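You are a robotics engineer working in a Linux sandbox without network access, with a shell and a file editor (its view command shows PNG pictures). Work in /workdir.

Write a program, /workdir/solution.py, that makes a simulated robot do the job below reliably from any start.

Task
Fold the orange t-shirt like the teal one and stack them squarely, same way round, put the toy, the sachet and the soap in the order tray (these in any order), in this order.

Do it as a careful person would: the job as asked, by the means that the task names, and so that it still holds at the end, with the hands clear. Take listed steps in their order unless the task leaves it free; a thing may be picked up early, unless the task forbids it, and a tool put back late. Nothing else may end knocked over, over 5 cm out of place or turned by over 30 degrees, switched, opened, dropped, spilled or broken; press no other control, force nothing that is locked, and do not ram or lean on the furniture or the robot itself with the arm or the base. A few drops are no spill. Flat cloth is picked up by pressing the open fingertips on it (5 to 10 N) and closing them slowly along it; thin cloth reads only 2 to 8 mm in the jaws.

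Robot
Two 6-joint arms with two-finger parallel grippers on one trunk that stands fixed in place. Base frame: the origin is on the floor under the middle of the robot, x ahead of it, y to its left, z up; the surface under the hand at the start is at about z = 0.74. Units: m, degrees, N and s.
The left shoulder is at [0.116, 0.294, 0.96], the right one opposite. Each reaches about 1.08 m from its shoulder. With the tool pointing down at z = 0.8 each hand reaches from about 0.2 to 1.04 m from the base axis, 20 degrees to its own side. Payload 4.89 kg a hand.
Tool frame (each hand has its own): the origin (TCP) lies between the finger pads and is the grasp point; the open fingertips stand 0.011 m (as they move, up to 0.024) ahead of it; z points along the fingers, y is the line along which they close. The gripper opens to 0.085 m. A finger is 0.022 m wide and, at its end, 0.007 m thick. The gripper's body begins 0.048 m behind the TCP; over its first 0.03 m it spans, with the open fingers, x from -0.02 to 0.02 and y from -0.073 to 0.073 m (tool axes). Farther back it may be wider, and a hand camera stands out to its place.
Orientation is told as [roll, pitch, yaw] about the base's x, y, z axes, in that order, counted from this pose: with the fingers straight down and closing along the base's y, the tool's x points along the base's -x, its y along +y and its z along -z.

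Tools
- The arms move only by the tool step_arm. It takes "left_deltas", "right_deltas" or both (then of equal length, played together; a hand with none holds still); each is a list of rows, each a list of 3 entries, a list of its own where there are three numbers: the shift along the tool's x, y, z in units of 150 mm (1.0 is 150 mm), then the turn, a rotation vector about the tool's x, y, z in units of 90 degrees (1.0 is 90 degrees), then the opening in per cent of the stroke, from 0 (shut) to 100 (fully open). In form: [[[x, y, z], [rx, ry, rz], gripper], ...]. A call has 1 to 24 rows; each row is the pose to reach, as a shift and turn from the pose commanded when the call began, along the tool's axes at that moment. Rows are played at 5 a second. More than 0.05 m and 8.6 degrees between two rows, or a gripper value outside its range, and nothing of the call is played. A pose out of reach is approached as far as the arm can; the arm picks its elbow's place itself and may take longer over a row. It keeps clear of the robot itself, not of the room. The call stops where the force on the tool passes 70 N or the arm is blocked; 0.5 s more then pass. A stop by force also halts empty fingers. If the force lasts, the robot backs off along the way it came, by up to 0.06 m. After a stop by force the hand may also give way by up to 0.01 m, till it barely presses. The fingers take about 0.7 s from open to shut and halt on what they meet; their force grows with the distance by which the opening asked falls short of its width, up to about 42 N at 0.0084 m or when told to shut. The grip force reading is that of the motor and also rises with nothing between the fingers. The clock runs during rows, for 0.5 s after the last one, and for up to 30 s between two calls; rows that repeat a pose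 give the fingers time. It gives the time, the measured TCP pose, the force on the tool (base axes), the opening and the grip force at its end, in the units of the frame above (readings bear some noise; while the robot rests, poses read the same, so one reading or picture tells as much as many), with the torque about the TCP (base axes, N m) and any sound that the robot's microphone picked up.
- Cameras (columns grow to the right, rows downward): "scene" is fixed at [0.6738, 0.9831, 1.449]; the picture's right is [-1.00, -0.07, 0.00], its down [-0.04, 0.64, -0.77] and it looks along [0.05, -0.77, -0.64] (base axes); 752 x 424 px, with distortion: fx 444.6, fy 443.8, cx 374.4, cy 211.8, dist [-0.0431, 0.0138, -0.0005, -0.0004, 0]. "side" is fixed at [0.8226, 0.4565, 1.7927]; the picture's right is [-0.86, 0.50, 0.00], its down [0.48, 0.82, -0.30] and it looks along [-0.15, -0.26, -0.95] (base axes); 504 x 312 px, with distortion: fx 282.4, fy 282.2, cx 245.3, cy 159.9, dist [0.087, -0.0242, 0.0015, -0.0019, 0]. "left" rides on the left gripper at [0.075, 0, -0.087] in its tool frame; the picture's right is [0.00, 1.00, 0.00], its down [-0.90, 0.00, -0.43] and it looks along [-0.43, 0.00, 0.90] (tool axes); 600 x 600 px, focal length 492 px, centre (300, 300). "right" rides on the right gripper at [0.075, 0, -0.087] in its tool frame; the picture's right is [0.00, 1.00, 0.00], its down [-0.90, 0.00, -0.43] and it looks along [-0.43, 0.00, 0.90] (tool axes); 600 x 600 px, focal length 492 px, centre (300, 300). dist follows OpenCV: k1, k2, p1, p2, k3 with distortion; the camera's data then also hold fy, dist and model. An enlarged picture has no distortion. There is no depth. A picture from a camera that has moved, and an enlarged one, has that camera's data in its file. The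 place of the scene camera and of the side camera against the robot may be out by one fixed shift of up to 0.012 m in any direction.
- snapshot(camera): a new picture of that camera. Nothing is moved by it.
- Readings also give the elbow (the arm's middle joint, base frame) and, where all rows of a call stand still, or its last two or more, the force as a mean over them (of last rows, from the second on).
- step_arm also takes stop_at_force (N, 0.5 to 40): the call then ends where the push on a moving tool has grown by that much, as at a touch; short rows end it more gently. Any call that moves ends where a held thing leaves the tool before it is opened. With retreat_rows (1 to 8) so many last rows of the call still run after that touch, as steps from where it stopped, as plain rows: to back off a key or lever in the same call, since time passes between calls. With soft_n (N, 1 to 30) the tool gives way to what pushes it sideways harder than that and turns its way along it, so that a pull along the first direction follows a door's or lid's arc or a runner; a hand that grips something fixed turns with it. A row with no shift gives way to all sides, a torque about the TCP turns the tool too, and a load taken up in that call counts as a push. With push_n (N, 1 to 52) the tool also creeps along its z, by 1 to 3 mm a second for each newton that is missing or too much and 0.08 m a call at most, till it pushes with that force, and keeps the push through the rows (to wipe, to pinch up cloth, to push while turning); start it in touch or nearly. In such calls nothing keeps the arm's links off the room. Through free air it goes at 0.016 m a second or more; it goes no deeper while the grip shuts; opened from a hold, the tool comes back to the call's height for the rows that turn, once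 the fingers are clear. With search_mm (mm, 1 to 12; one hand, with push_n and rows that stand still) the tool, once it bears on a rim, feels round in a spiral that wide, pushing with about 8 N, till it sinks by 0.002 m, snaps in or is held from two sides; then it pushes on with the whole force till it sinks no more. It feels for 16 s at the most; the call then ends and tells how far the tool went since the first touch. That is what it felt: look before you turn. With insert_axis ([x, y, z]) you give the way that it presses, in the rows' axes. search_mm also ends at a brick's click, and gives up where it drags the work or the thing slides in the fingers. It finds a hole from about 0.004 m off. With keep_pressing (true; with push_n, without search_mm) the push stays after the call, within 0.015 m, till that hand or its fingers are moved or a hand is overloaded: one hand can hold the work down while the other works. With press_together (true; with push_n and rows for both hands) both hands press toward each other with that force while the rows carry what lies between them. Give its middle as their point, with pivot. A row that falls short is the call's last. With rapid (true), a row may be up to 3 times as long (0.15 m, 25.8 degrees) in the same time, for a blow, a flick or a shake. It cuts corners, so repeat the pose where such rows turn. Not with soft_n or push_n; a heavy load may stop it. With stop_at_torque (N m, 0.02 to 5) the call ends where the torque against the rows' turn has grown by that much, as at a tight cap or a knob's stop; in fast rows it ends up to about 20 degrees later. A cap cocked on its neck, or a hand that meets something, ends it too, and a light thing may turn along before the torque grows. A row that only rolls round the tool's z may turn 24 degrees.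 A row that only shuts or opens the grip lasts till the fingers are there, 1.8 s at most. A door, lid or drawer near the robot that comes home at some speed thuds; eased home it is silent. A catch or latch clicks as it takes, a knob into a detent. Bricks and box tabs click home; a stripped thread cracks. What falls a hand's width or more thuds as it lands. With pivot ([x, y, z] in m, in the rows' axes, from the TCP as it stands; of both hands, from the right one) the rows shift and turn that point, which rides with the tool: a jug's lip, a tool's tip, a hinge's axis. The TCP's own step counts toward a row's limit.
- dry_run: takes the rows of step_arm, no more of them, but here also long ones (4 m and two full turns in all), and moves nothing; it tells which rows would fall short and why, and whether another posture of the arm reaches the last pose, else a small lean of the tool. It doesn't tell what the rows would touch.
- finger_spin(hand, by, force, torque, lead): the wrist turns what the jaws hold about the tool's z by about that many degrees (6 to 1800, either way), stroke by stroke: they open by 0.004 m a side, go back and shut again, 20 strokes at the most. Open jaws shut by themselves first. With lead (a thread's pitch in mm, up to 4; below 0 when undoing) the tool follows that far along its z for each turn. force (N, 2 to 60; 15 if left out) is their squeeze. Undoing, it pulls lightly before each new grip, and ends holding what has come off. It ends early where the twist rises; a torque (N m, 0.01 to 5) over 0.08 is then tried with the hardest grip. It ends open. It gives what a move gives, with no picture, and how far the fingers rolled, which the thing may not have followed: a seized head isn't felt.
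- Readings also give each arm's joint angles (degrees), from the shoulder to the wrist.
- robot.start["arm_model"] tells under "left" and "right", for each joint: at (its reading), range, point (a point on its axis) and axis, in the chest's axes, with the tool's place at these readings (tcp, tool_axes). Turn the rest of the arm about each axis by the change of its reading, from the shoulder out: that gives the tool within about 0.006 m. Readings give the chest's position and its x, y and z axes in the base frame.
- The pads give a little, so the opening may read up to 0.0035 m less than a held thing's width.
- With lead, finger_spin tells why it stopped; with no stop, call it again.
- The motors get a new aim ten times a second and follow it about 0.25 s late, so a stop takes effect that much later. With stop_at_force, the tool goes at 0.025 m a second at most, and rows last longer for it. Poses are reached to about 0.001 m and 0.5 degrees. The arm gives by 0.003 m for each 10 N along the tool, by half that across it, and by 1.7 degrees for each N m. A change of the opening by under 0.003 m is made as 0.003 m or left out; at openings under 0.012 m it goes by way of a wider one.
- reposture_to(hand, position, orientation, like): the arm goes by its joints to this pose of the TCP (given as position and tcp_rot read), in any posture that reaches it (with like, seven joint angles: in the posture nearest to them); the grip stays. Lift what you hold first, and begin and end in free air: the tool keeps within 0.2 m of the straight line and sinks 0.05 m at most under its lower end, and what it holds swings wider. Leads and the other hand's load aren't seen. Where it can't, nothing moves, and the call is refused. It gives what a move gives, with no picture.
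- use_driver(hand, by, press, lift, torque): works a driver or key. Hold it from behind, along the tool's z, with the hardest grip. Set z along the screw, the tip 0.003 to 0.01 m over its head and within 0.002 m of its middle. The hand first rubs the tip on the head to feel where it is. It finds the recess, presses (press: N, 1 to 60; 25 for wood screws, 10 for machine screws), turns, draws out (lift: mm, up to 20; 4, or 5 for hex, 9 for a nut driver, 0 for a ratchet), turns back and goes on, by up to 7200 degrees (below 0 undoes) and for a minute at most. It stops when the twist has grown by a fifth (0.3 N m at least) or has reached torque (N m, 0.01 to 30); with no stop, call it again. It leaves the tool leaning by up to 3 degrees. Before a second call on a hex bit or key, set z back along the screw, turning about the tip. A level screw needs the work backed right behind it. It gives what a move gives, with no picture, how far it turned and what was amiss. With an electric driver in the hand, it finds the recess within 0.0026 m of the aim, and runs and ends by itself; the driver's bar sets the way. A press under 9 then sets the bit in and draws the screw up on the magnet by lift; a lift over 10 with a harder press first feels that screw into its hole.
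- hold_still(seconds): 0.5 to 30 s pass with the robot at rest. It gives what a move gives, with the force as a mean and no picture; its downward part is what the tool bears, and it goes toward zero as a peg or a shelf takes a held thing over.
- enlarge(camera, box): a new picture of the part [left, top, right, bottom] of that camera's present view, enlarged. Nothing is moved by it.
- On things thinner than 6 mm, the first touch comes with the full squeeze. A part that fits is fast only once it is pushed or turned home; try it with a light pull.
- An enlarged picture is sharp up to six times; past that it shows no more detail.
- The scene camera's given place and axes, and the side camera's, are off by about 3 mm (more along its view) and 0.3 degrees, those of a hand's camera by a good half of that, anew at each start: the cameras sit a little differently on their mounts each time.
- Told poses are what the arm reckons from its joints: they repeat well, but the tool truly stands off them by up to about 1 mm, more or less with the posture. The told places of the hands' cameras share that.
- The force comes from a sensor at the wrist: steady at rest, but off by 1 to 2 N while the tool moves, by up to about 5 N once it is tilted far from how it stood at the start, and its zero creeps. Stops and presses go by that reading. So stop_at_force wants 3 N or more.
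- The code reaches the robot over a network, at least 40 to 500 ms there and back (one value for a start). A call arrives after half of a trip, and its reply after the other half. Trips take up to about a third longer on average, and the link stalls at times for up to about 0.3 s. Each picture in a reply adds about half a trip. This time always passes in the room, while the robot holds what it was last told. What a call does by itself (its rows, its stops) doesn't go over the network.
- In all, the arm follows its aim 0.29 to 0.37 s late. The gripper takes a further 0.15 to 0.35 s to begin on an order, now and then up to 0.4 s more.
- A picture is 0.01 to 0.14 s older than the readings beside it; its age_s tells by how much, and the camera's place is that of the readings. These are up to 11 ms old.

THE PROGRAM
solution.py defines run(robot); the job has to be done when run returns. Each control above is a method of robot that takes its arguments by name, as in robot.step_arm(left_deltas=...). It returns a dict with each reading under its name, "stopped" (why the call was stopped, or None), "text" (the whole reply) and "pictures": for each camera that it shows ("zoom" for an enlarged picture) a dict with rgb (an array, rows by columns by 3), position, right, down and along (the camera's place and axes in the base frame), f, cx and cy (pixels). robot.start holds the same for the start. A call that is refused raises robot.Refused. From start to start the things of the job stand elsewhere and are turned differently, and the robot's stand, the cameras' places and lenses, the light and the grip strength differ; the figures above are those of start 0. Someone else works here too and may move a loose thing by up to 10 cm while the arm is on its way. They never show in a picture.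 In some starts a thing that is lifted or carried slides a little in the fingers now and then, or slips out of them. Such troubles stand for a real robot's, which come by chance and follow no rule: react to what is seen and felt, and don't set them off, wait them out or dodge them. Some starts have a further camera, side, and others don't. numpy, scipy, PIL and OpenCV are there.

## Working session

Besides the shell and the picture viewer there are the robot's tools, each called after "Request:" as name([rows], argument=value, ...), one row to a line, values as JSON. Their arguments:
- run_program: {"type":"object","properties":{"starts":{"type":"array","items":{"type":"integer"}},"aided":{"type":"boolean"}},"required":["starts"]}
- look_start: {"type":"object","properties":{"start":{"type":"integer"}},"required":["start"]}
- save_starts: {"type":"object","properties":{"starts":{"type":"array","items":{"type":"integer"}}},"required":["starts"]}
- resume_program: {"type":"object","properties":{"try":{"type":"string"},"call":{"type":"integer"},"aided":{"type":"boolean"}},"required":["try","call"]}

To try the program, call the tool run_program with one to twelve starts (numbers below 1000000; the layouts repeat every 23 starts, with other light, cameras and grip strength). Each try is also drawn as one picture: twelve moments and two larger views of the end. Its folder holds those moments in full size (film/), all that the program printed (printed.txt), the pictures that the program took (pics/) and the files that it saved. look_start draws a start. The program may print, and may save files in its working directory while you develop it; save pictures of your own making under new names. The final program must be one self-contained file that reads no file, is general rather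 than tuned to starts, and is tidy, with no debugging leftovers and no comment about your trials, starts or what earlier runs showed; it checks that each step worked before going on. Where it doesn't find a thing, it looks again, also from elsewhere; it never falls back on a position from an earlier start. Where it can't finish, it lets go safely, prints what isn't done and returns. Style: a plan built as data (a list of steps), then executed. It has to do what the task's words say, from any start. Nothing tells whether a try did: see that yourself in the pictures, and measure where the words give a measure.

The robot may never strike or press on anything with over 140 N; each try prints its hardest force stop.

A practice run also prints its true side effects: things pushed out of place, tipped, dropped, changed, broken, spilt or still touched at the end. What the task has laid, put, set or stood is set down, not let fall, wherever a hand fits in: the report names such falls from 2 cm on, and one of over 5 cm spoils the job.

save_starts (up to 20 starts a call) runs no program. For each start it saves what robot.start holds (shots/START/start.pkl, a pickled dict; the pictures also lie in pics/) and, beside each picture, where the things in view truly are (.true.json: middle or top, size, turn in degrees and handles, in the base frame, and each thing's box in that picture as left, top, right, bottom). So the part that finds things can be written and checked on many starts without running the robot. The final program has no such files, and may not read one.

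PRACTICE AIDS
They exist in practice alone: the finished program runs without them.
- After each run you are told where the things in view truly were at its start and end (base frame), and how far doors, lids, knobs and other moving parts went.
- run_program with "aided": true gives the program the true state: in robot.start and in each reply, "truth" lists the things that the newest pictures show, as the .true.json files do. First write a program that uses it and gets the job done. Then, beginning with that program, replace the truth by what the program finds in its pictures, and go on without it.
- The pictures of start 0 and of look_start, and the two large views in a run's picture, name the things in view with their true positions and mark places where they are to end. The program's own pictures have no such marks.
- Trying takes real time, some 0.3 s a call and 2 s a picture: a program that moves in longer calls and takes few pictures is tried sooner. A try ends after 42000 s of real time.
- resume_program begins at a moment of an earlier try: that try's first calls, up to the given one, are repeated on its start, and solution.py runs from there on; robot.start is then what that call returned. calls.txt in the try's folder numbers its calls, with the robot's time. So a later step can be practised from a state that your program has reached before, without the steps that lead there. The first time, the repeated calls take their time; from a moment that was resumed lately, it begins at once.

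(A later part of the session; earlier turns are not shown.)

```bash
cd /workdir; ls; ls dev | head -100; wc -l solution.py; cmp solution.py dev/solution_018.py && echo same
```

```text
__pycache__
dev
pics
runs
shots
solution.py
src
src_009
src_010
src_012
src_013
src_014
src_015
src_016
src_017
src_018
start0
big.py
build.sh
cs.py
devkit.py
e1.py
e10.py
e11.py
e2.py
e3.py
e4.py
e5.py
e6.py
e7.py
e8.py
e9.py
ends018.txt
env.py
fin.py
final.sh
kin.py
lib0.py
looks.py
m.png
m3.py
m3b.py
m5.py
m_left.png
m_right.png
mock.py
mont.py
mont2.py
rd.py
rd12.py
seq.py
solution_018.py
stick.py
stk.py
stk2.py
t.png
t1.png
t1.py
t10.py
t11.py
t12.py
t13.py
t14.py
t15.py
t16.py
t2.png
t2.py
t3.py
t4.py
t5.py
t6.py
t7.py
t8.py
t9.py
tile.py
tops.py
vis0.py
vt.py
zc.py
1513 solution.py
same
```

```bash
cd /workdir; wc -l src/*; cat dev/final.sh; cat dev/build.sh
```

```text
  319 src/a_core.py
   67 src/b_boxes.py
  144 src/b_cloth.py
  264 src/c_hands.py
   51 src/d_eyes.py
  265 src/e_open.py
  195 src/f_fold.py
  135 src/g_things.py
   87 src/h_plan.py
 1527 total
#!/bin/bash
cd /workdir; cat src/[a-h]_*.py | grep -v '^ *log(' > solution.py; python3 -m py_compile solution.py && date
#!/bin/bash
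# build.sh experiment.py : core + devkit + experiment
cd /workdir; cat src/[a-y]_*.py dev/devkit.py "$1" > solution.py; python3 -m py_compile solution.py && date
```

```bash
cd /workdir; cat src/a_core.py src/b_boxes.py
```

```text
"""Folds the orange t-shirt, stacks it on the teal one, and puts the soap, the sachet and the toy in the order tray."""

import itertools
import math
from collections import namedtuple
from functools import partial

import cv2
import numpy as np
from scipy import ndimage, optimize
from scipy.spatial.transform import Rotation

HANDS = ("left", "right")
SIDE = {"left": 1.0, "right": -1.0}
OTHER = {"left": "right", "right": "left"}
DOWN = np.diag([-1.0, 1.0, -1.0])
UP = np.array([0.0, 0.0, 1.0])
TABLE = 0.74
STROKE = 0.085
MIN_STRETCH, MAX_STRETCH = 0.2, 0.808
ROW_STEP, ROW_SWING = 0.046, 7.8


class Trouble(Exception):
    """A step could not be done."""


# ---------------------------------------------------------------- geometry

def vec(*values):
    return np.array(values, float)


def at(xy, z):
    return vec(xy[0], xy[1], z)


def unit(v):
    return np.asarray(v, float) / max(np.linalg.norm(v), 1e-9)


def way(degrees):
    return vec(math.cos(math.radians(degrees)), math.sin(math.radians(degrees)))


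def bearing(v):
    return math.degrees(math.atan2(v[1], v[0]))


def wrap(degrees, period=360.0):
    return (degrees + period / 2) % period - period / 2


def across(v):
    return vec(-v[1], v[0])


def tipped(yaw, lean):
    """Tool axes (for many, too): fingers down, turned by yaw, then tipped along a level vector of degrees."""
    yaw, lean = np.asarray(yaw, float), np.asarray(lean, float)
    tip = Rotation.from_rotvec(lean[..., [1, 0, 0]] * vec(1, -1, 0), degrees=True)
    return (tip * Rotation.from_rotvec(yaw[..., None] * UP, degrees=True)).as_matrix() @ DOWN


def tool(yaw=0.0, pitch=0.0):
    return tipped(yaw, pitch * way(yaw))


def tips_ahead(opening):
    """How far the fingertips stand ahead of the TCP at an opening given in per cent."""
    swing = 0.0376 - STROKE * (1 - opening / 100) / 2
    return math.sqrt(0.0571 ** 2 - swing ** 2) - 0.0325


def tcp_over(tips, axes, opening):
    """TCP position that centres the fingertips on a point, with their lowest edge at its height."""
    sag = 0.009 * np.abs(axes[..., 2, 0]) + (STROKE * opening / 200 + 0.003) * np.abs(axes[..., 2, 1])
    return tips - tips_ahead(opening) * axes[..., 2] + np.asarray(sag)[..., None] * UP


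def shoulder(hand):
    return vec(0.06, 0.42 * SIDE[hand], 0.96)


def outward(hand, position):
    return bearing(position[:2] - shoulder(hand)[:2])


class Posture:
    """How an arm stands for each of a number of tool poses: whether it reaches, and balls that cover it."""

    UPPER_ARM, FOREARM = 0.425, 0.392
    RADII = np.array([0.014, 0.02, 0.026] * 2 + [0.03] * 2 + [0.045] * 4 + [0.047] * 3 + [0.046, 0.05, 0.055] + [0.06] * 4)

    def __init__(self, hand, position, axes, opening=100.0):
        position, axes, side = np.reshape(position, (-1, 3)), np.reshape(axes, (-1, 3, 3)), SIDE[hand]
        wrist = position - 0.242 * axes[..., 2] - shoulder(hand)
        angle = np.arctan2(wrist[:, 1], wrist[:, 0]) + side * np.arcsin(0.134 / np.maximum(np.hypot(*wrist.T[:2]), 0.135))
        ahead = np.stack([np.cos(angle), np.sin(angle), 0 * angle], 1)
        outer = side * np.cross(UP, ahead)
        link = side * np.cross(axes[..., 2], outer)
        bend = np.linalg.norm(link, axis=1)
        joint = wrist - 0.1 * link / np.maximum(bend, 1e-6)[:, None]
        run, rise = np.sum(joint * ahead, 1), joint[:, 2]
        self.stretch = np.hypot(run, rise)
        self.roll = np.degrees(np.arctan2(np.sum(link * axes[..., 1], 1), -np.sum(link * axes[..., 0], 1)))
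        self.reached = (self.stretch > MIN_STRETCH) & (self.stretch <= MAX_STRETCH) & (bend > 0.5) & (np.abs(self.roll) < 168)

        cosine = (self.UPPER_ARM ** 2 + self.stretch ** 2 - self.FOREARM ** 2) / (2 * self.UPPER_ARM * self.stretch)
        slope = np.arctan2(rise, run) + np.arccos(np.clip(cosine, -1, 1))
        elbow = self.UPPER_ARM * (np.cos(slope)[:, None] * ahead + np.sin(slope)[:, None] * UP)
        arm = ([joint + shift * outer for shift in (-0.02, 0.06, 0.135)] +
               [(1 - part) * (joint + 0.134 * outer) + part * elbow - 0.007 * outer for part in (0.2, 0.45, 0.7, 1.0)] +
               [part * elbow - 0.138 * outer for part in (1.0, 0.7, 0.4)])
        half = STROKE * opening / 200
        finger = ((half + 0.004, 0.008), (half + 0.02, -0.028), (0.05, -0.063))
        gripper = np.array([(0, s * y, z) for s in (1, -1) for y, z in finger] +
                           [(0.075, y, -0.1) for y in (0.02, -0.02)] + [(0, 0, -back) for back in (0.1, 0.15, 0.2, 0.25)])
        self.balls = np.concatenate([position[:, None] + gripper @ axes.transpose(0, 2, 1),
                                     shoulder(hand) + np.stack(arm, 1)], 1)
        room = self.balls[..., 2] - self.RADII - TABLE
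        self.fits = self.reached & (np.hypot(*wrist.T[:2]) > 0.25) & (room[:, 6:8].min(1) > 0.014) & (room[:, 8:].min(1) > 0.04)


def gap_between(left, right):
    """Free distance between the two arms, given the balls of their postures."""
    squares = np.sum(left ** 2, -1)[..., :, None] + np.sum(right ** 2, -1)[..., None, :] - 2 * left @ np.swapaxes(right, -1, -2)
    return np.min(np.sqrt(np.maximum(squares, 0)) - Posture.RADII[:, None] - Posture.RADII, axis=(-1, -2))


def reaches(hand, position, axes):
    return Posture(hand, position, axes).reached[0]


def within_reach(hand, position, axes):
    """The position, shifted toward the shoulder or away from it as far as the arm needs."""
    for _ in range(3):
        stretch = Posture(hand, position, axes).stretch[0]
        excess = stretch - np.clip(stretch, MIN_STRETCH - 0.003, MAX_STRETCH + 0.003)
        position = position - excess * at(way(outward(hand, position)), 0.0)
    return position


def wrist_turn(hand, start, goal):
    """Rotation vector from one pose to another, the way round that the wrist allows."""
    turn = Rotation.from_matrix(start[1].T @ goal[1]).as_rotvec()
    roll = np.diff(Posture(hand, [start[0], goal[0]], [start[1], goal[1]]).roll)[0]
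    if abs(turn[2]) > 0.5 and abs(roll - math.degrees(turn[2])) > 180:
        return turn - 2 * math.pi * unit(turn)
    return turn


# ---------------------------------------------------------------- arms

class Arms:
    """Moves the two hands through base-frame waypoints (position, axes, opening)."""

    def __init__(self, robot):
        self.robot = robot
        self.position, self.axes, self.width, self.force = {}, {}, {}, {}
        self.read(robot.start)
        self.opening = {h: 0.0 if self.width[h] < 0.02 else min(100.0, 100 * self.width[h] / STROKE) for h in HANDS}

    def read(self, reply):
        self.reply = reply
        for h in HANDS:
            self.position[h] = np.array(reply[h + "_position"], float)
            self.axes[h] = Rotation.from_euler("xyz", reply[h + "_tcp_rot"], degrees=True).as_matrix() @ DOWN
            self.width[h] = reply[h + "_width"]
            self.force[h] = np.array(reply[h + "_contact_force"], float)

    def pose(self, hand):
        return self.position[hand], self.axes[hand], self.opening[hand]

    def row(self, hand, pose):
        own = self.axes[hand].T
        shift = own @ (pose[0] - self.position[hand]) / 0.15
        turn = Rotation.from_matrix(own @ pose[1]).as_rotvec(degrees=True) / 90
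        return [shift.tolist(), turn.tolist(), float(np.clip(pose[2], 0, 100))]

    def rows_through(self, routes, step, swing):
        """Poses row by row. The hands pass their waypoints together; a fourth entry asks for so many rows."""
        now = {h: self.pose(h) for h in routes}
        poses = {h: [] for h in routes}
        for k in range(max(map(len, routes.values()))):
            count, goal, turn = 1, {}, {}
            for h, route in routes.items():
                point = (tuple(route[k]) if k < len(route) else ()) + (None,) * 4
                goal[h] = tuple(old if new is None else new for old, new in zip(now[h], point))
                turn[h] = wrist_turn(h, now[h], goal[h])
                count = max(count, point[3] or 1, math.ceil(np.linalg.norm(goal[h][0] - now[h][0]) / step),
                            math.ceil(math.degrees(np.linalg.norm(turn[h])) / swing))
            for h in routes:
                for part in np.arange(1, count + 1) / count:
                    axes = now[h][1] @ Rotation.from_rotvec(part * turn[h]).as_matrix()
                    last = poses[h][-1][0] if poses[h] else self.position[h]
                    shift = within_reach(h, now[h][0] + part * (goal[h][0] - now[h][0]), axes) - last
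                    position = last + unit(shift) * min(np.linalg.norm(shift), max(step, ROW_STEP) + 0.003)
                    poses[h].append((position, axes, now[h][2] + part * (goal[h][2] - now[h][2])))
            now = goal
        return poses

    def move(self, routes, step=ROW_STEP, swing=ROW_SWING, **options):
        """Plays the routes; returns why the robot stopped early, or None."""
        poses = self.rows_through(routes, step, swing)
        if step > ROW_STEP or swing > ROW_SWING:
            options["rapid"] = True
        total = len(next(iter(poses.values())))
        size = math.ceil(total / math.ceil(total / 24))
        for first in range(0, total, size):
            part = {h: rows[first:first + size] for h, rows in poses.items()}
            deltas = {h + "_deltas": [self.row(h, pose) for pose in rows] for h, rows in part.items()}
            self.read(self.robot.step_arm(**deltas, **options))
            if self.reply["stopped"]:
                return self.reply["stopped"]
            for h, rows in part.items():
                self.opening[h] = rows[-1][2]
            if any(np.linalg.norm(self.position[h] - rows[-1][0]) > 0.035 for h, rows in part.items()):
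                return "the arm fell short"
        return None

    def hurry(self, routes):
        """Moves empty hands quickly through free air: together, or one after the other where they would meet."""
        parts = [routes]
        if len(routes) == 2:
            poses = self.rows_through(routes, 0.05, 11.0)
            left, right = (Posture(h, *zip(*(pose[:2] for pose in [self.pose(h)] + poses[h]))).balls for h in HANDS)
            gaps = gap_between(left[:, None], right[None])
            least = [np.diagonal(gaps).min(), min(gaps[:, 0].min(), gaps[-1].min()), min(gaps[0].min(), gaps[:, -1].min())]
            orders = [parts] + [[{h: routes[h]} for h in hands] for hands in (HANDS, HANDS[::-1])]
            parts = orders[int(np.argmax(np.minimum(least, 0.02)))]
        for part in parts:
            why = self.move(part, step=0.10, swing=22.0)
            if why:
                return why
        return None

    def settle(self):
        """Lets a hanging thing stop swinging."""
        self.read(self.robot.hold_still(seconds=1.0))

    def picture(self, camera):
        return self.robot.snapshot(camera=camera)["pictures"][camera]


# ---------------------------------------------------------------- pictures

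def project(picture, points):
    """Pixel columns, rows and depths of base-frame points."""
    offset = np.asarray(points, np.float32) - picture["position"].astype(np.float32)
    depth = offset @ picture["along"].astype(np.float32)
    x, y = (offset @ picture[k].astype(np.float32) / np.maximum(depth, 1e-3) for k in ("right", "down"))
    if "dist" in picture:
        k1, k2, p1, p2, k3 = picture["dist"]
        r2 = np.minimum(x * x + y * y, 2.0)
        gain = 1 + r2 * (k1 + r2 * (k2 + r2 * k3))
        x, y = (x * gain + 2 * p1 * x * y + p2 * (r2 + 2 * x * x), y * gain + p1 * (r2 + 2 * y * y) + 2 * p2 * x * y)
    return picture["cx"] + picture["f"] * x, picture["cy"] + picture.get("fy", picture["f"]) * y, depth


class Grid:
    """A level raster over the table: rows run along x, columns along y."""

    def __init__(self, low, high, cell):
        self.low, self.cell = vec(*low), cell
        self.shape = tuple(int((b - a) / cell) for a, b in zip(low, high))
        self.xy = (self.low + cell * np.stack(np.indices(self.shape), -1)).astype(np.float32)

    def index(self, points):
        return (np.asarray(points) - self.low) / self.cell

    def place(self, indices):
        return self.low + self.cell * np.asarray(indices, float)

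    def view(self, picture, z, image=None):
        """The picture (or an image of its size) as it falls on the plane at height z, and where it covers."""
        image = picture["rgb"] if image is None else image
        u, v, depth = project(picture, np.dstack([self.xy, np.full(self.shape, z, np.float32)]))
        seen = (depth > 0.02) & (u > 1) & (v > 1) & (u < image.shape[1] - 1) & (v < image.shape[0] - 1)
        u, v = (np.where(seen, c - 0.5, -9).astype(np.float32) for c in (u, v))
        return cv2.remap(image, u, v, cv2.INTER_LINEAR), seen


# Hue range in degrees, least saturation and least brightness (0 to 1).
COLOURS = {
    "orange": (13, 35, 0.42, 0.08),
    "teal": (160, 200, 0.33, 0.12),
    "toy": (-16, 10, 0.50, 0.12),
    "soap": (115, 160, 0.35, 0.12),
    "sachet": (245, 295, 0.25, 0.12),
    "tray": (39, 64, 0.50, 0.12),
}


def coloured(rgb, name):
    low, high, saturation, brightness = COLOURS[name]
    hsv = cv2.cvtColor(cv2.GaussianBlur(rgb.astype(np.float32) / 255, (0, 0), 0.8), cv2.COLOR_RGB2HSV)
    return ((hsv[..., 0] - low) % 360 <= high - low) & (hsv[..., 1] > saturation) & (hsv[..., 2] > brightness)


def disc(radius):
    size = 2 * max(1, int(round(radius))) + 1
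    return cv2.getStructuringElement(cv2.MORPH_ELLIPSE, (size, size))


def morph(mask, operation, radius):
    return cv2.morphologyEx(mask.astype(np.uint8), operation, disc(radius)) > 0


def largest(mask):
    labels, count = ndimage.label(mask)
    if count == 0:
        return mask
    return labels == 1 + np.argmax(np.bincount(labels.ravel())[1:])


def outline(grid, mask):
    contours, _ = cv2.findContours(mask.astype(np.uint8), cv2.RETR_EXTERNAL, cv2.CHAIN_APPROX_NONE)
    return grid.place(max(contours, key=len)[:, 0, ::-1])


# ---------------------------------------------------------------- solid things in pictures

PILE_TOP = TABLE + 0.04
PILE_HALF = vec(0.122, 0.1075)

# Length and width of a thing, and the heights over the table between which its colour shows.
SHAPES = {
    "teal": (0.235, 0.210, 0.027, 0.035),
    "tray": (0.150, 0.150, 0.003, 0.035),
    "toy": (0.068, 0.031, 0.008, 0.014),
    "sachet": (0.060, 0.042, 0.004, 0.014),
    "soap": (0.062, 0.038, 0.002, 0.021),
}


class Box:
    """The rectangle round a footprint."""

    def __init__(self, points):
        centre, size, angle = cv2.minAreaRect(np.asarray(points, np.float32))
        self.centre, self.length, self.width = vec(*centre), max(size), min(size)
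        self.yaw = wrap(angle if size[0] >= size[1] else angle + 90, 180)

    def corners(self):
        along, aside = way(self.yaw) * self.length / 2, across(way(self.yaw)) * self.width / 2
        return self.centre + np.array([along + aside, along - aside, -along - aside, -along + aside])

    def misfit(self, name):
        length, width = SHAPES[name][:2]
        return max(abs(self.length / length - 1), abs(self.width / width - 1))


def cast(picture, pixels, z):
    """Where the rays through these pixels of a hand camera meet the plane at height z."""
    x, y = (pixels[:, 0] - picture["cx"]) / picture["f"], (pixels[:, 1] - picture["cy"]) / picture["f"]
    rays = picture["along"] + x[:, None] * picture["right"] + y[:, None] * picture["down"]
    reach = (z - picture["position"][2]) / np.minimum(rays[:, 2], -0.05)
    return (picture["position"] + reach[:, None] * rays)[:, :2].astype(np.float32)


def find_box(picture, name, tolerance, base=TABLE):
    """The patch of a thing's colour whose footprint comes closest to its size, or None."""
    gap = 0.007 * picture["f"] / (picture["position"][2] - base)
    mask = morph(morph(coloured(picture["rgb"], name), cv2.MORPH_OPEN, 1), cv2.MORPH_CLOSE, gap)
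    boxes = []
    for contour in cv2.findContours(mask.astype(np.uint8), cv2.RETR_EXTERNAL, cv2.CHAIN_APPROX_SIMPLE)[0]:
        if cv2.contourArea(contour) > 60:
            pixels = cv2.convexHull(contour)[:, 0] + 0.5
            low, high = (cv2.convexHull(1000 * cast(picture, pixels, base + z)) for z in SHAPES[name][2:])
            area, footprint = cv2.intersectConvexConvex(low, high)
            if area > 0:
                boxes.append(Box(footprint[:, 0] / 1000))
    best = min(boxes, key=lambda box: box.misfit(name), default=None)
    return best if best and best.misfit(name) < tolerance else None


def collar_marks(picture, box, heading):
    """How strongly the seams of a collar show at that end of the teal shirt."""
    grid = Grid(box.centre - 0.15, box.centre + 0.15, 0.001)
    rgb, _ = grid.view(picture, PILE_TOP)
    shade = np.log(rgb.max(2).astype(np.float32) + 8)
    lines = cv2.GaussianBlur(shade, (0, 0), 5) - cv2.GaussianBlur(shade, (0, 0), 1.5)
    run, aside = (grid.xy - box.centre) @ way(heading), (grid.xy - box.centre) @ across(way(heading))
    patch = morph(coloured(rgb, "teal"), cv2.MORPH_ERODE, 12) & (run > 0.04) & (run < 0.088) & (np.abs(aside) < 0.055)
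    return np.sqrt(np.mean(lines[patch] ** 2)) if patch.any() else 0.0
```

```bash
cd /workdir; cat src/b_cloth.py src/c_hands.py src/d_eyes.py
```

```text
# ---------------------------------------------------------------- cloth in pictures

class Tip:
    """A pointed corner of the cloth's outline."""

    def __init__(self, point, out, quality, index):
        self.point, self.out, self.quality, self.index = point, out, quality, index


class Cloth:
    """The shirt as one picture shows it, drawn on a level raster."""

    STEP = 0.002

    def __init__(self, picture, grid, z):
        self.grid = grid
        self.rgb, self.seen = grid.view(picture, z)
        share, _ = grid.view(picture, z, coloured(picture["rgb"], "orange").astype(np.float32))
        self.plain = largest(morph(share > 0.5, cv2.MORPH_OPEN, 0.002 / grid.cell))
        self.mask = ndimage.binary_fill_holes(morph(self.plain, cv2.MORPH_CLOSE, 0.002 / grid.cell))
        self.area = self.mask.sum() * grid.cell ** 2
        self.rim = self.even_rim() if self.area > 2e-4 else None

    def even_rim(self):
        """The outline, counter-clockwise and evenly spaced."""
        rim = ndimage.gaussian_filter1d(outline(self.grid, self.mask), 1.5, axis=0, mode="wrap")
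        if cv2.contourArea(rim.astype(np.float32), oriented=True) < 0:
            rim = rim[::-1]
        rim = np.vstack([rim, rim[:1]])
        run = np.concatenate([[0], np.cumsum(np.linalg.norm(np.diff(rim, axis=0), axis=1))])
        return np.stack([np.interp(np.arange(0, run[-1], self.STEP), run, c) for c in rim.T], 1)

    def creases(self):
        """How steeply the shading changes, per centimetre, inside the cloth."""
        inside = morph(self.plain, cv2.MORPH_ERODE, 0.003 / self.grid.cell).astype(np.float32)
        sigma = 0.003 / self.grid.cell
        shade = np.log(self.rgb[..., 0].astype(np.float32) + 8)
        shade = cv2.GaussianBlur(shade * inside, (0, 0), sigma) / (cv2.GaussianBlur(inside, (0, 0), sigma) + 1e-6)
        return np.hypot(*np.gradient(shade)) * 0.01 / self.grid.cell, inside > 0

    def tips(self, arm=10):
        """Corners of the outline; crisp corners of smooth cloth get the best quality."""
        rim, count = self.rim, len(self.rim)
        ahead, behind = np.roll(rim, -arm, 0) - rim, np.roll(rim, arm, 0) - rim
        angle = np.degrees(np.arctan2(ahead[:, 0] * behind[:, 1] - ahead[:, 1] * behind[:, 0],
                                      np.sum(ahead * behind, 1))) % 360
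        steep, inside = self.creases()
        found = []
        for i in np.flatnonzero((angle == ndimage.minimum_filter1d(angle, 2 * arm + 1, mode="wrap")) & (angle < 135)):
            sides = [rim[(i + s * np.arange(2, arm + 1)) % count] for s in (1, -1)]
            ways = [unit(side[-1] - side[0]) for side in sides]
            opening = math.degrees(math.acos(np.clip(ways[0] @ ways[1], -1, 1)))
            out = -unit(unit(ahead[i]) + unit(behind[i]))
            close = rim[(i + np.arange(-3, 4)) % count]
            point = close[np.argmax(close @ out)]
            near = inside & (np.linalg.norm(self.grid.xy - (point - 0.01 * out), axis=2) < 0.022)
            rough = np.sqrt(np.mean(steep[near] ** 2)) if near.any() else 1.0
            quality = np.clip((135 - opening) / 40, 0, 1) * np.clip(1.25 - 4 * rough, 0.15, 1)
            found.append(Tip(point, out, quality, i))
        return found

    def is_cut_off(self):
        """Whether the cloth runs out of the picture."""
        return np.any(morph(self.mask, cv2.MORPH_DILATE, 2) & ~self.seen)

    def print_area(self):
        """Area of the picture on the shirt's front that shows."""
        holes = morph(self.mask & ~self.plain, cv2.MORPH_OPEN, 0.002 / self.grid.cell)
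        return holes.sum() * self.grid.cell ** 2

    def overhang(self, a, b):
        """How far the cloth reaches past the line through two points, on its lesser side."""
        beyond = (self.rim - a) @ across(unit(b - a))
        return max(0.0, min(beyond.max(), -beyond.min()))

    def follow(self, tip, sense, length):
        """The outline from a tip on, in one sense, for a length."""
        return self.rim[(tip.index + sense * np.arange(int(length / self.STEP) + 1)) % len(self.rim)]

    def between(self, a, b):
        """Sense and length of the shorter way along the outline from one tip to another."""
        steps = (b.index - a.index + len(self.rim) // 2) % len(self.rim) - len(self.rim) // 2
        return (1 if steps > 0 else -1), abs(steps) * self.STEP

    def profile(self, tip, sense, length):
        """Run along, and depth inside, the chord of a stretch of the outline."""
        path = self.follow(tip, sense, length) - tip.point
        along = unit(path[-1])
        return path @ along, path @ across(along) * sense

    def is_flank(self, cuff, hem):
        """Whether the outline runs from a cuff's upper corner along cuff and side seam to the hem's corner."""
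        span = np.linalg.norm(hem.point - cuff.point)
        sense, length = self.between(cuff, hem)
        if not 0.30 < span < 0.41 or length > 1.4 * span or self.overhang(cuff.point, hem.point) > 0.03:
            return False
        run, depth = self.profile(cuff, sense, length)
        sleeve, armpit, body = (run > 0.03) & (run < 0.075), (run > 0.06) & (run < 0.17), run > span - 0.08
        notch = depth[armpit].max()
        return (max(depth[sleeve].min() + 0.02, depth[body].max() + 0.012, depth.max() - 0.004, 0.035) < notch < 0.12
                and depth[run > 0.17].min() > -0.012)

    def is_shoulders(self, cuff, collar):
        """Whether the outline runs from a cuff's upper corner over shoulder and neck to the far collar point."""
        span = np.linalg.norm(collar.point - cuff.point)
        sense, length = self.between(cuff, collar)
        if not 0.26 < span < 0.37 or not 0.30 < length < 0.43:
            return False
        run, depth = self.profile(cuff, sense, 0.18)
        if run[-1] < 0.165 or depth.max() > 0.007:
            return False
        _, bulge = self.profile(cuff, sense, length)
        _, armpit = self.profile(cuff, -sense, 0.24)
        _, neck = self.profile(collar, -sense, 0.115)
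        return bulge.min() < -0.02 and armpit[10:85].max() > 0.018 and neck.max() > 0.0075

    def collar(self, toward):
        """The two collar points at the end that faces a direction, or None."""
        hull = np.sort(cv2.convexHull(self.rim.astype(np.float32), returnPoints=False)[:, 0])
        for i, j in zip(hull, np.roll(hull, -1)):
            chord = self.rim[j] - self.rim[i]
            notch = (self.rim[np.arange(i, i + (j - i) % len(self.rim)) % len(self.rim)] - self.rim[i]) @ across(unit(chord))
            if 0.07 < np.linalg.norm(chord) < 0.145 and -across(unit(chord)) @ toward > 0.9 and 0.006 < notch.max() < 0.04:
                return self.rim[[i, j]]
        return None

    def side(self, origin, along, out, start, end):
        """The straight line that best follows one side: a point of it, its direction, and how far the side strays."""
        run, reach = (self.rim - origin) @ along, (self.rim - origin) @ out
        marks = np.arange(start, end, 0.005)
        found = np.array([(t, reach[np.abs(run - t) < 0.004].max()) for t in marks if np.any(np.abs(run - t) < 0.004)])
        if len(found) < max(3, len(marks) // 2):
            raise Trouble("a side of the shirt is not where it should be")
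        line = optimize.least_squares(lambda p: p[0] + p[1] * found[:, 0] - found[:, 1],
                                      [np.median(found[:, 1]), 0.0], loss="soft_l1", f_scale=0.002)
        return origin + line.x[0] * out, unit(along + line.x[1] * out), np.abs(line.fun).max()

    def farthest(self, direction):
        return self.rim[np.argmax(self.rim @ direction)]

    def middle(self):
        return (self.rim.min(0) + self.rim.max(0)) / 2


# ---------------------------------------------------------------- two hands on the cloth

HOVER = 0.085
CLEARANCE = 0.025
SOFT_GRIP = 11.0
SNAG = 15.0
UPRIGHT = vec(0.0, 0.0)
LEANS = np.array([UPRIGHT] + [size * way(d) for size in (5, 10, 15, 20, 26, 32, 40, 48, 56, 64, 72) for d in range(0, 360, 20)])


class Options:
    """Ways for one hand to have its fingertips at a place, cheapest first, without those that the arm cannot take."""

    def __init__(self, hand, tips, opening, yaws, leans, costs, rise=0.0):
        axes = tipped(yaws, leans)
        positions = tcp_over(tips, axes, opening)
        low, raised = (Posture(hand, positions + height * UP, axes, opening) for height in (0.0, rise))
        order = [i for i in np.argsort(costs) if low.fits[i] and raised.reached[i]][:120]
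        self.yaws, self.leans, self.costs = yaws[order], leans[order], costs[order]
        self.balls = np.stack([low.balls[order], raised.balls[order]], 1)


def choose(options):
    """For each hand the yaw and lean that cost least and keep the arms clear of each other; None if there are none."""
    if not all(len(own.costs) for own in options.values()):
        return None
    picks = {h: 0 for h in options}
    if len(options) == 2:
        left, right, least = options["left"], options["right"], math.inf
        for i, own in enumerate(left.costs):
            count = np.searchsorted(right.costs, least - own)
            if count == 0:
                break
            clear = np.flatnonzero(gap_between(left.balls[i], right.balls[:count]).min(1) > CLEARANCE)
            if len(clear):
                least, picks = own + right.costs[clear[0]], {"left": i, "right": clear[0]}
        if least == math.inf:
            return None
    return {h: (options[h].yaws[i], options[h].leans[i]) for h, i in picks.items()}


class CornerPinch:
    """Takes the cloth a little way in from a corner, with the jaws closing across the corner."""

    JAWS_ACROSS, SKEWS = 0, (0, 15, -15, 30, -30, 45, -45, 60, -60)

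    def __init__(self, point, out, inset, opening, tilt=0.0):
        self.point, self.out, self.inset, self.opening, self.height = point, out, inset, opening, 0.0015
        self.yaw, self.lean, self.wish = None, None, -tilt * out

    def spot(self):
        return self.point - self.inset * self.out

    def grip(self):
        """The point of the cloth that comes to be between the fingertips."""
        return self.spot()

    def pose(self, rise=0.0):
        axes = tipped(self.yaw, self.lean)
        return tcp_over(at(self.spot(), TABLE + self.height + rise), axes, self.opening), axes, self.opening

    def closing(self):
        return [(None, None, 0.0)]

    def deepen(self):
        self.inset += 0.004
        self.height -= 0.0007

    def options(self, hand, turn):
        """The ways to take the cloth here if the hand is then to turn by so many degrees."""
        tips = at(self.spot(), TABLE + self.height)
        skew, flip, pitch = np.array(list(itertools.product(self.SKEWS, (0, 180), range(-45, 46, 5))), float).T
        ahead = outward(hand, tips) + 9 * SIDE[hand]
        twist = wrap(bearing(self.out) + self.JAWS_ACROSS + flip + skew - ahead)
        facing = np.array([way(yaw) for yaw in ahead + twist])
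        leans = self.wish + (pitch - facing @ self.wish)[:, None] * facing
        costs = ((2 * skew / max(self.SKEWS)) ** 2 + np.sum((leans - self.wish) ** 2, 1) / 20 ** 2
                 + (np.maximum(np.abs(twist), np.abs(twist + turn)) / 155) ** 6)
        return Options(hand, tips, self.opening, ahead + twist, leans, costs, HOVER)

    def rim_near(self, cloth, lane):
        """How far beyond the expected point the rim runs in a lane through it."""
        offsets = np.zeros((0, 2)) if cloth.rim is None else cloth.rim - self.point
        beyond = offsets @ self.out
        close = (np.abs(beyond) < 0.028) & (np.abs(offsets @ across(self.out)) < lane)
        if not close.any():
            raise Trouble("the shirt is not where it was seen")
        return beyond[close].max()

    def adjust(self, cloth):
        """Moves the pinch to where a close picture shows its place."""
        self.rim_near(cloth, 0.02)
        tips = [t.point for t in cloth.tips() if np.linalg.norm(t.point - self.point) < 0.018 and t.out @ self.out > 0.6]
        self.point = min(tips or [self.point], key=lambda point: np.linalg.norm(point - self.point))


class EdgePinch(CornerPinch):
    """Takes a bite of an edge: the inner finger pins the cloth, the outer one gathers it along the table."""

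    JAWS_ACROSS, SKEWS = 90, (0, 10, -10, 20, -20)

    def __init__(self, cloth, through, out, bite, thickness, tilt=0.0):
        offsets = cloth.rim - through
        lane = np.abs(offsets @ across(out)) < 0.01
        if not lane.any():
            raise Trouble("an edge of the shirt is not where it should be")
        gape = bite + 0.007
        opening = 100 * gape / math.cos(math.radians(tilt)) / STROKE
        super().__init__(through + (offsets[lane] @ out).max() * out, out, bite - gape / 2, opening, tilt)
        self.bite, self.thickness, self.height = bite, thickness, 0.0

    def grip(self):
        return self.point - (self.bite - 0.003) * self.out

    def closing(self):
        axes, route = tipped(self.yaw, self.lean), [(None, None, None)]
        for part in (0.2, 0.4, 0.6, 0.8, 1.0):
            tips = at(self.spot() + part * (self.grip() - self.spot()), TABLE + self.height + part ** 3 * self.thickness / 2)
            route.append((tcp_over(tips, axes, (1 - part) * self.opening), axes, (1 - part) * self.opening))
        return route + [(None, None, 0.0)]

    def deepen(self):
        self.height -= 0.0007

    def adjust(self, cloth):
        self.point = self.point + self.rim_near(cloth, 0.01) * self.out


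def plan_pinches(pinches, turns=None):
    """Gives both pinches a yaw and a lean that the arms reach without meeting; returns whether there are any."""
    chosen = choose({h: pinches[h].options(h, turns[h] if turns else 0.0) for h in HANDS})
    for h in chosen or ():
        pinches[h].yaw, pinches[h].lean = chosen[h]
    return chosen is not None


def heading_of(places):
    """Bearing from the right hand's place to the left hand's."""
    return 90 + wrap(bearing(places["left"] - places["right"]) - 90)


def spots_of(pinches):
    return {h: pinches[h].spot() for h in HANDS}


def bar(centre, height, heading, span):
    """Fingertip places at the two ends of a level line."""
    return {h: at(centre + SIDE[h] * span / 2 * way(heading), TABLE + height) for h in HANDS}


def ways_to_hold(tips, yaws, wishes, before):
    """Yaws and leans for shut hands at these places: as wished and as before, as far as reach and clearance allow."""
    options = {}
    for h in tips:
        ahead = outward(h, tips[h]) + 9 * SIDE[h]
        yaw = ahead + np.clip(yaws[h] - ahead, -155, 155)
        leans = np.vstack([wishes[h], before[h], LEANS])
        costs = np.sum((leans - wishes[h]) ** 2 + 0.5 * (leans - before[h]) ** 2, 1)
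        options[h] = Options(h, tips[h], 0.0, np.full(len(leans), yaw), leans, costs)
    return choose(options)


def holding(tips, yaws, wishes, before):
    chosen = ways_to_hold(tips, yaws, wishes, before)
    if chosen is None:
        raise Trouble("the arms cannot carry the shirt there")
    return chosen


def shut_at(tips, yaw, lean):
    axes = tipped(yaw, lean)
    return tcp_over(tips, axes, 0.0), axes, 0.0


def holders(arms, thickness=0.0006):
    """The hands that are shut on cloth."""
    return [h for h in HANDS if arms.opening[h] < 1 and arms.width[h] > thickness]


class Hold:
    """Both hands with the cloth in them."""

    def __init__(self, arms, pinches):
        self.arms, self.pinches = arms, pinches
        self.grips = {h: pinches[h].grip() for h in HANDS}
        self.yaws, self.leans, self.wishes = ({h: getattr(pinches[h], key) for h in HANDS} for key in ("yaw", "lean", "wish"))

    def tips(self):
        return {h: self.arms.position[h] + tips_ahead(0.0) * self.arms.axes[h][:, 2] for h in HANDS}

    def carry(self, *stations, turns=None, lean=None, **options):
        """Moves the fingertips through the stations, turning and leaning evenly, and checks that both still hold."""
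        routes, first = {h: [] for h in HANDS}, dict(self.wishes)
        for k, tips in enumerate(stations, 1):
            for h in HANDS:
                self.yaws[h] += turns[h] / len(stations) if turns else 0.0
                self.wishes[h] = first[h] if lean is None else first[h] + (lean - first[h]) * k / len(stations)
            for h, (yaw, own) in holding(tips, self.yaws, self.wishes, self.leans).items():
                self.leans[h] = own
                routes[h].append(shut_at(tips[h], yaw, own))
        why = self.arms.move(routes, **options)
        if why and "stop_at_force" not in options:
            raise Trouble("the hands were stopped (%s)" % why)
        if holders(self.arms) != list(HANDS):
            raise Trouble("the shirt slipped out of a hand")

    def swing_to(self, tips, turns, **options):
        """Brings the fingertips to these places by shifting and turning the line between them."""
        start, end = (np.append(sum(ends.values()) / 2, (heading_of(ends), np.linalg.norm((ends["left"] - ends["right"])[:2])))
                      for ends in (self.tips(), tips))
        start[2] = max(start[2], TABLE + 0.08)
        slope = (tips["left"][2] - tips["right"][2]) / 2
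        stations = []
        for part in np.linspace(0.0, 1.0, 6):
            x, y, z, heading, span = start + part * (end - start)
            level = bar(vec(x, y), z - TABLE, heading, span)
            stations.append({h: level[h] + part * slope * SIDE[h] * UP for h in HANDS})
        self.carry(*stations, turns=turns, lean=UPRIGHT, **options)

    def let_go(self, sweep=UPRIGHT):
        """Opens the hands and draws them back, first along the cloth by a sweep."""
        arms = self.arms
        arms.move({h: [(None, None, max(42.0, self.pinches[h].opening))] for h in HANDS})
        swept = {h: arms.position[h] + at(sweep, 0.004) for h in HANDS}
        clear = {h: swept[h] + 0.045 * UP - 0.04 * arms.axes[h][:, 2] for h in HANDS}
        arms.move({h: [(swept[h], None, None, 2), (clear[h],)] if sweep.any() else [(clear[h],)] for h in HANDS})


def take(arms, pinches, tries):
    """Looks at both places once more from close by, then pinches the cloth there."""
    hover = {h: pinches[h].pose(HOVER) for h in HANDS}
    if arms.hurry({h: [(hover[h][0] - 0.05 * hover[h][1][:, 2], *hover[h][1:]), hover[h]] for h in HANDS}):
        raise Trouble("the hands did not get to the shirt")
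    empty, snagged = HANDS, ()
    for attempt in range(tries):
        if attempt:
            arms.move({h: [(None, None, pinches[h].opening)] for h in empty})
            arms.move({h: [pinches[h].pose(HOVER)] for h in empty})
        for h in empty:
            pinch = pinches[h]
            pinch.adjust(Cloth(arms.picture(h), Grid(pinch.point - 0.06, pinch.point + 0.06, 0.0005), TABLE + 0.004))
            if h in snagged:
                pinch.height += 0.0015
            elif attempt:
                pinch.deepen()
            log("pinch", h, pinch.point, "yaw", pinch.yaw, "lean", pinch.lean)
        stopped = arms.move({h: [pinches[h].pose(rise) for rise in (0.04, 0.008, 0.0)] + pinches[h].closing() for h in empty})
        snagged = [h for h in empty if stopped or np.linalg.norm(arms.force[h][:2]) > SNAG]
        for _ in range(0 if snagged else 2):
            soft = [h for h in holders(arms) if arms.reply[h + "_grasp_force"] < SOFT_GRIP]
            if soft:
                arms.move({h: [(None, None, 100 * (arms.width[h] + 0.011) / STROKE), (None, None, 0.0)] for h in soft})
        empty = [h for h in HANDS if h in snagged or h not in holders(arms, 0.0015)]
        if not empty:
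            return Hold(arms, pinches)
    raise Trouble("the fingers did not catch the cloth")


def open_hands(arms, hands=HANDS):
    """Opens the hands just enough to let go of anything and draws them back."""
    arms.move({h: [(None, None, np.clip(100 * (arms.width[h] + 0.007) / STROKE, 38.0, 100.0))] for h in hands})
    arms.move({h: [(arms.position[h] - 0.05 * arms.axes[h][:, 2],)] for h in hands})


# ---------------------------------------------------------------- looking for things

CAMERA_PLACE = vec(0.075, 0.0, -0.087)
CAMERA_ALONG = unit(vec(-0.43, 0.0, 0.90))
CAMERA_SLANT = 25.5
LOOKOUTS = [(0.75, 0.33), (0.55, 0.40), (0.95, 0.30), (0.75, 0.60), (0.75, 0.05), (0.40, 0.15), (0.95, -0.10)]


def viewing(hand, target, distance, yaw=None):
    """A pose from which the hand's camera sees a point from as steeply above as the arm allows."""
    for slant in np.arange(0.0, 61.0, 5.0):
        axes = tool(outward(hand, target) if yaw is None else yaw, slant - CAMERA_SLANT)
        position = target - axes @ (distance * CAMERA_ALONG + CAMERA_PLACE)
        if reaches(hand, position, axes):
            break
    return position, axes, 100.0


def clear_of_table(arms, hand, height=0.13):
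    """A first waypoint straight up, for a hand that stands low."""
    position = arms.position[hand]
    return [(at(position, TABLE + height),)] if position[2] < TABLE + height - 0.02 else []


def look_at(arms, xy, distance):
    """A picture of a place on the table, taken by the left hand."""
    arms.hurry({"left": clear_of_table(arms, "left") + [viewing("left", at(xy, TABLE), distance)]})
    return arms.picture("left")


def search(arms, name, hint=None):
    """Finds a thing roughly: where it was last seen, or else from one lookout after another."""
    for xy in ([] if hint is None else [hint]) + LOOKOUTS:
        box = find_box(look_at(arms, xy, 0.55), name, 0.45)
        if box:
            return box
    raise Trouble("the %s is nowhere to be seen" % name)


def measure(arms, name, distance, hint=None):
    """Finds a thing and looks at it squarely from close by; returns its footprint and that picture."""
    for _ in range(4):
        hint = search(arms, name).centre if hint is None else hint
        picture = look_at(arms, hint, distance)
        box = find_box(picture, name, 0.45)
        if box and box.misfit(name) < 0.2 and np.linalg.norm(box.centre - hint) < 0.1 * distance:
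            return box, picture
        hint = (box or search(arms, name, hint)).centre
    raise Trouble("the %s cannot be made out clearly" % name)
```

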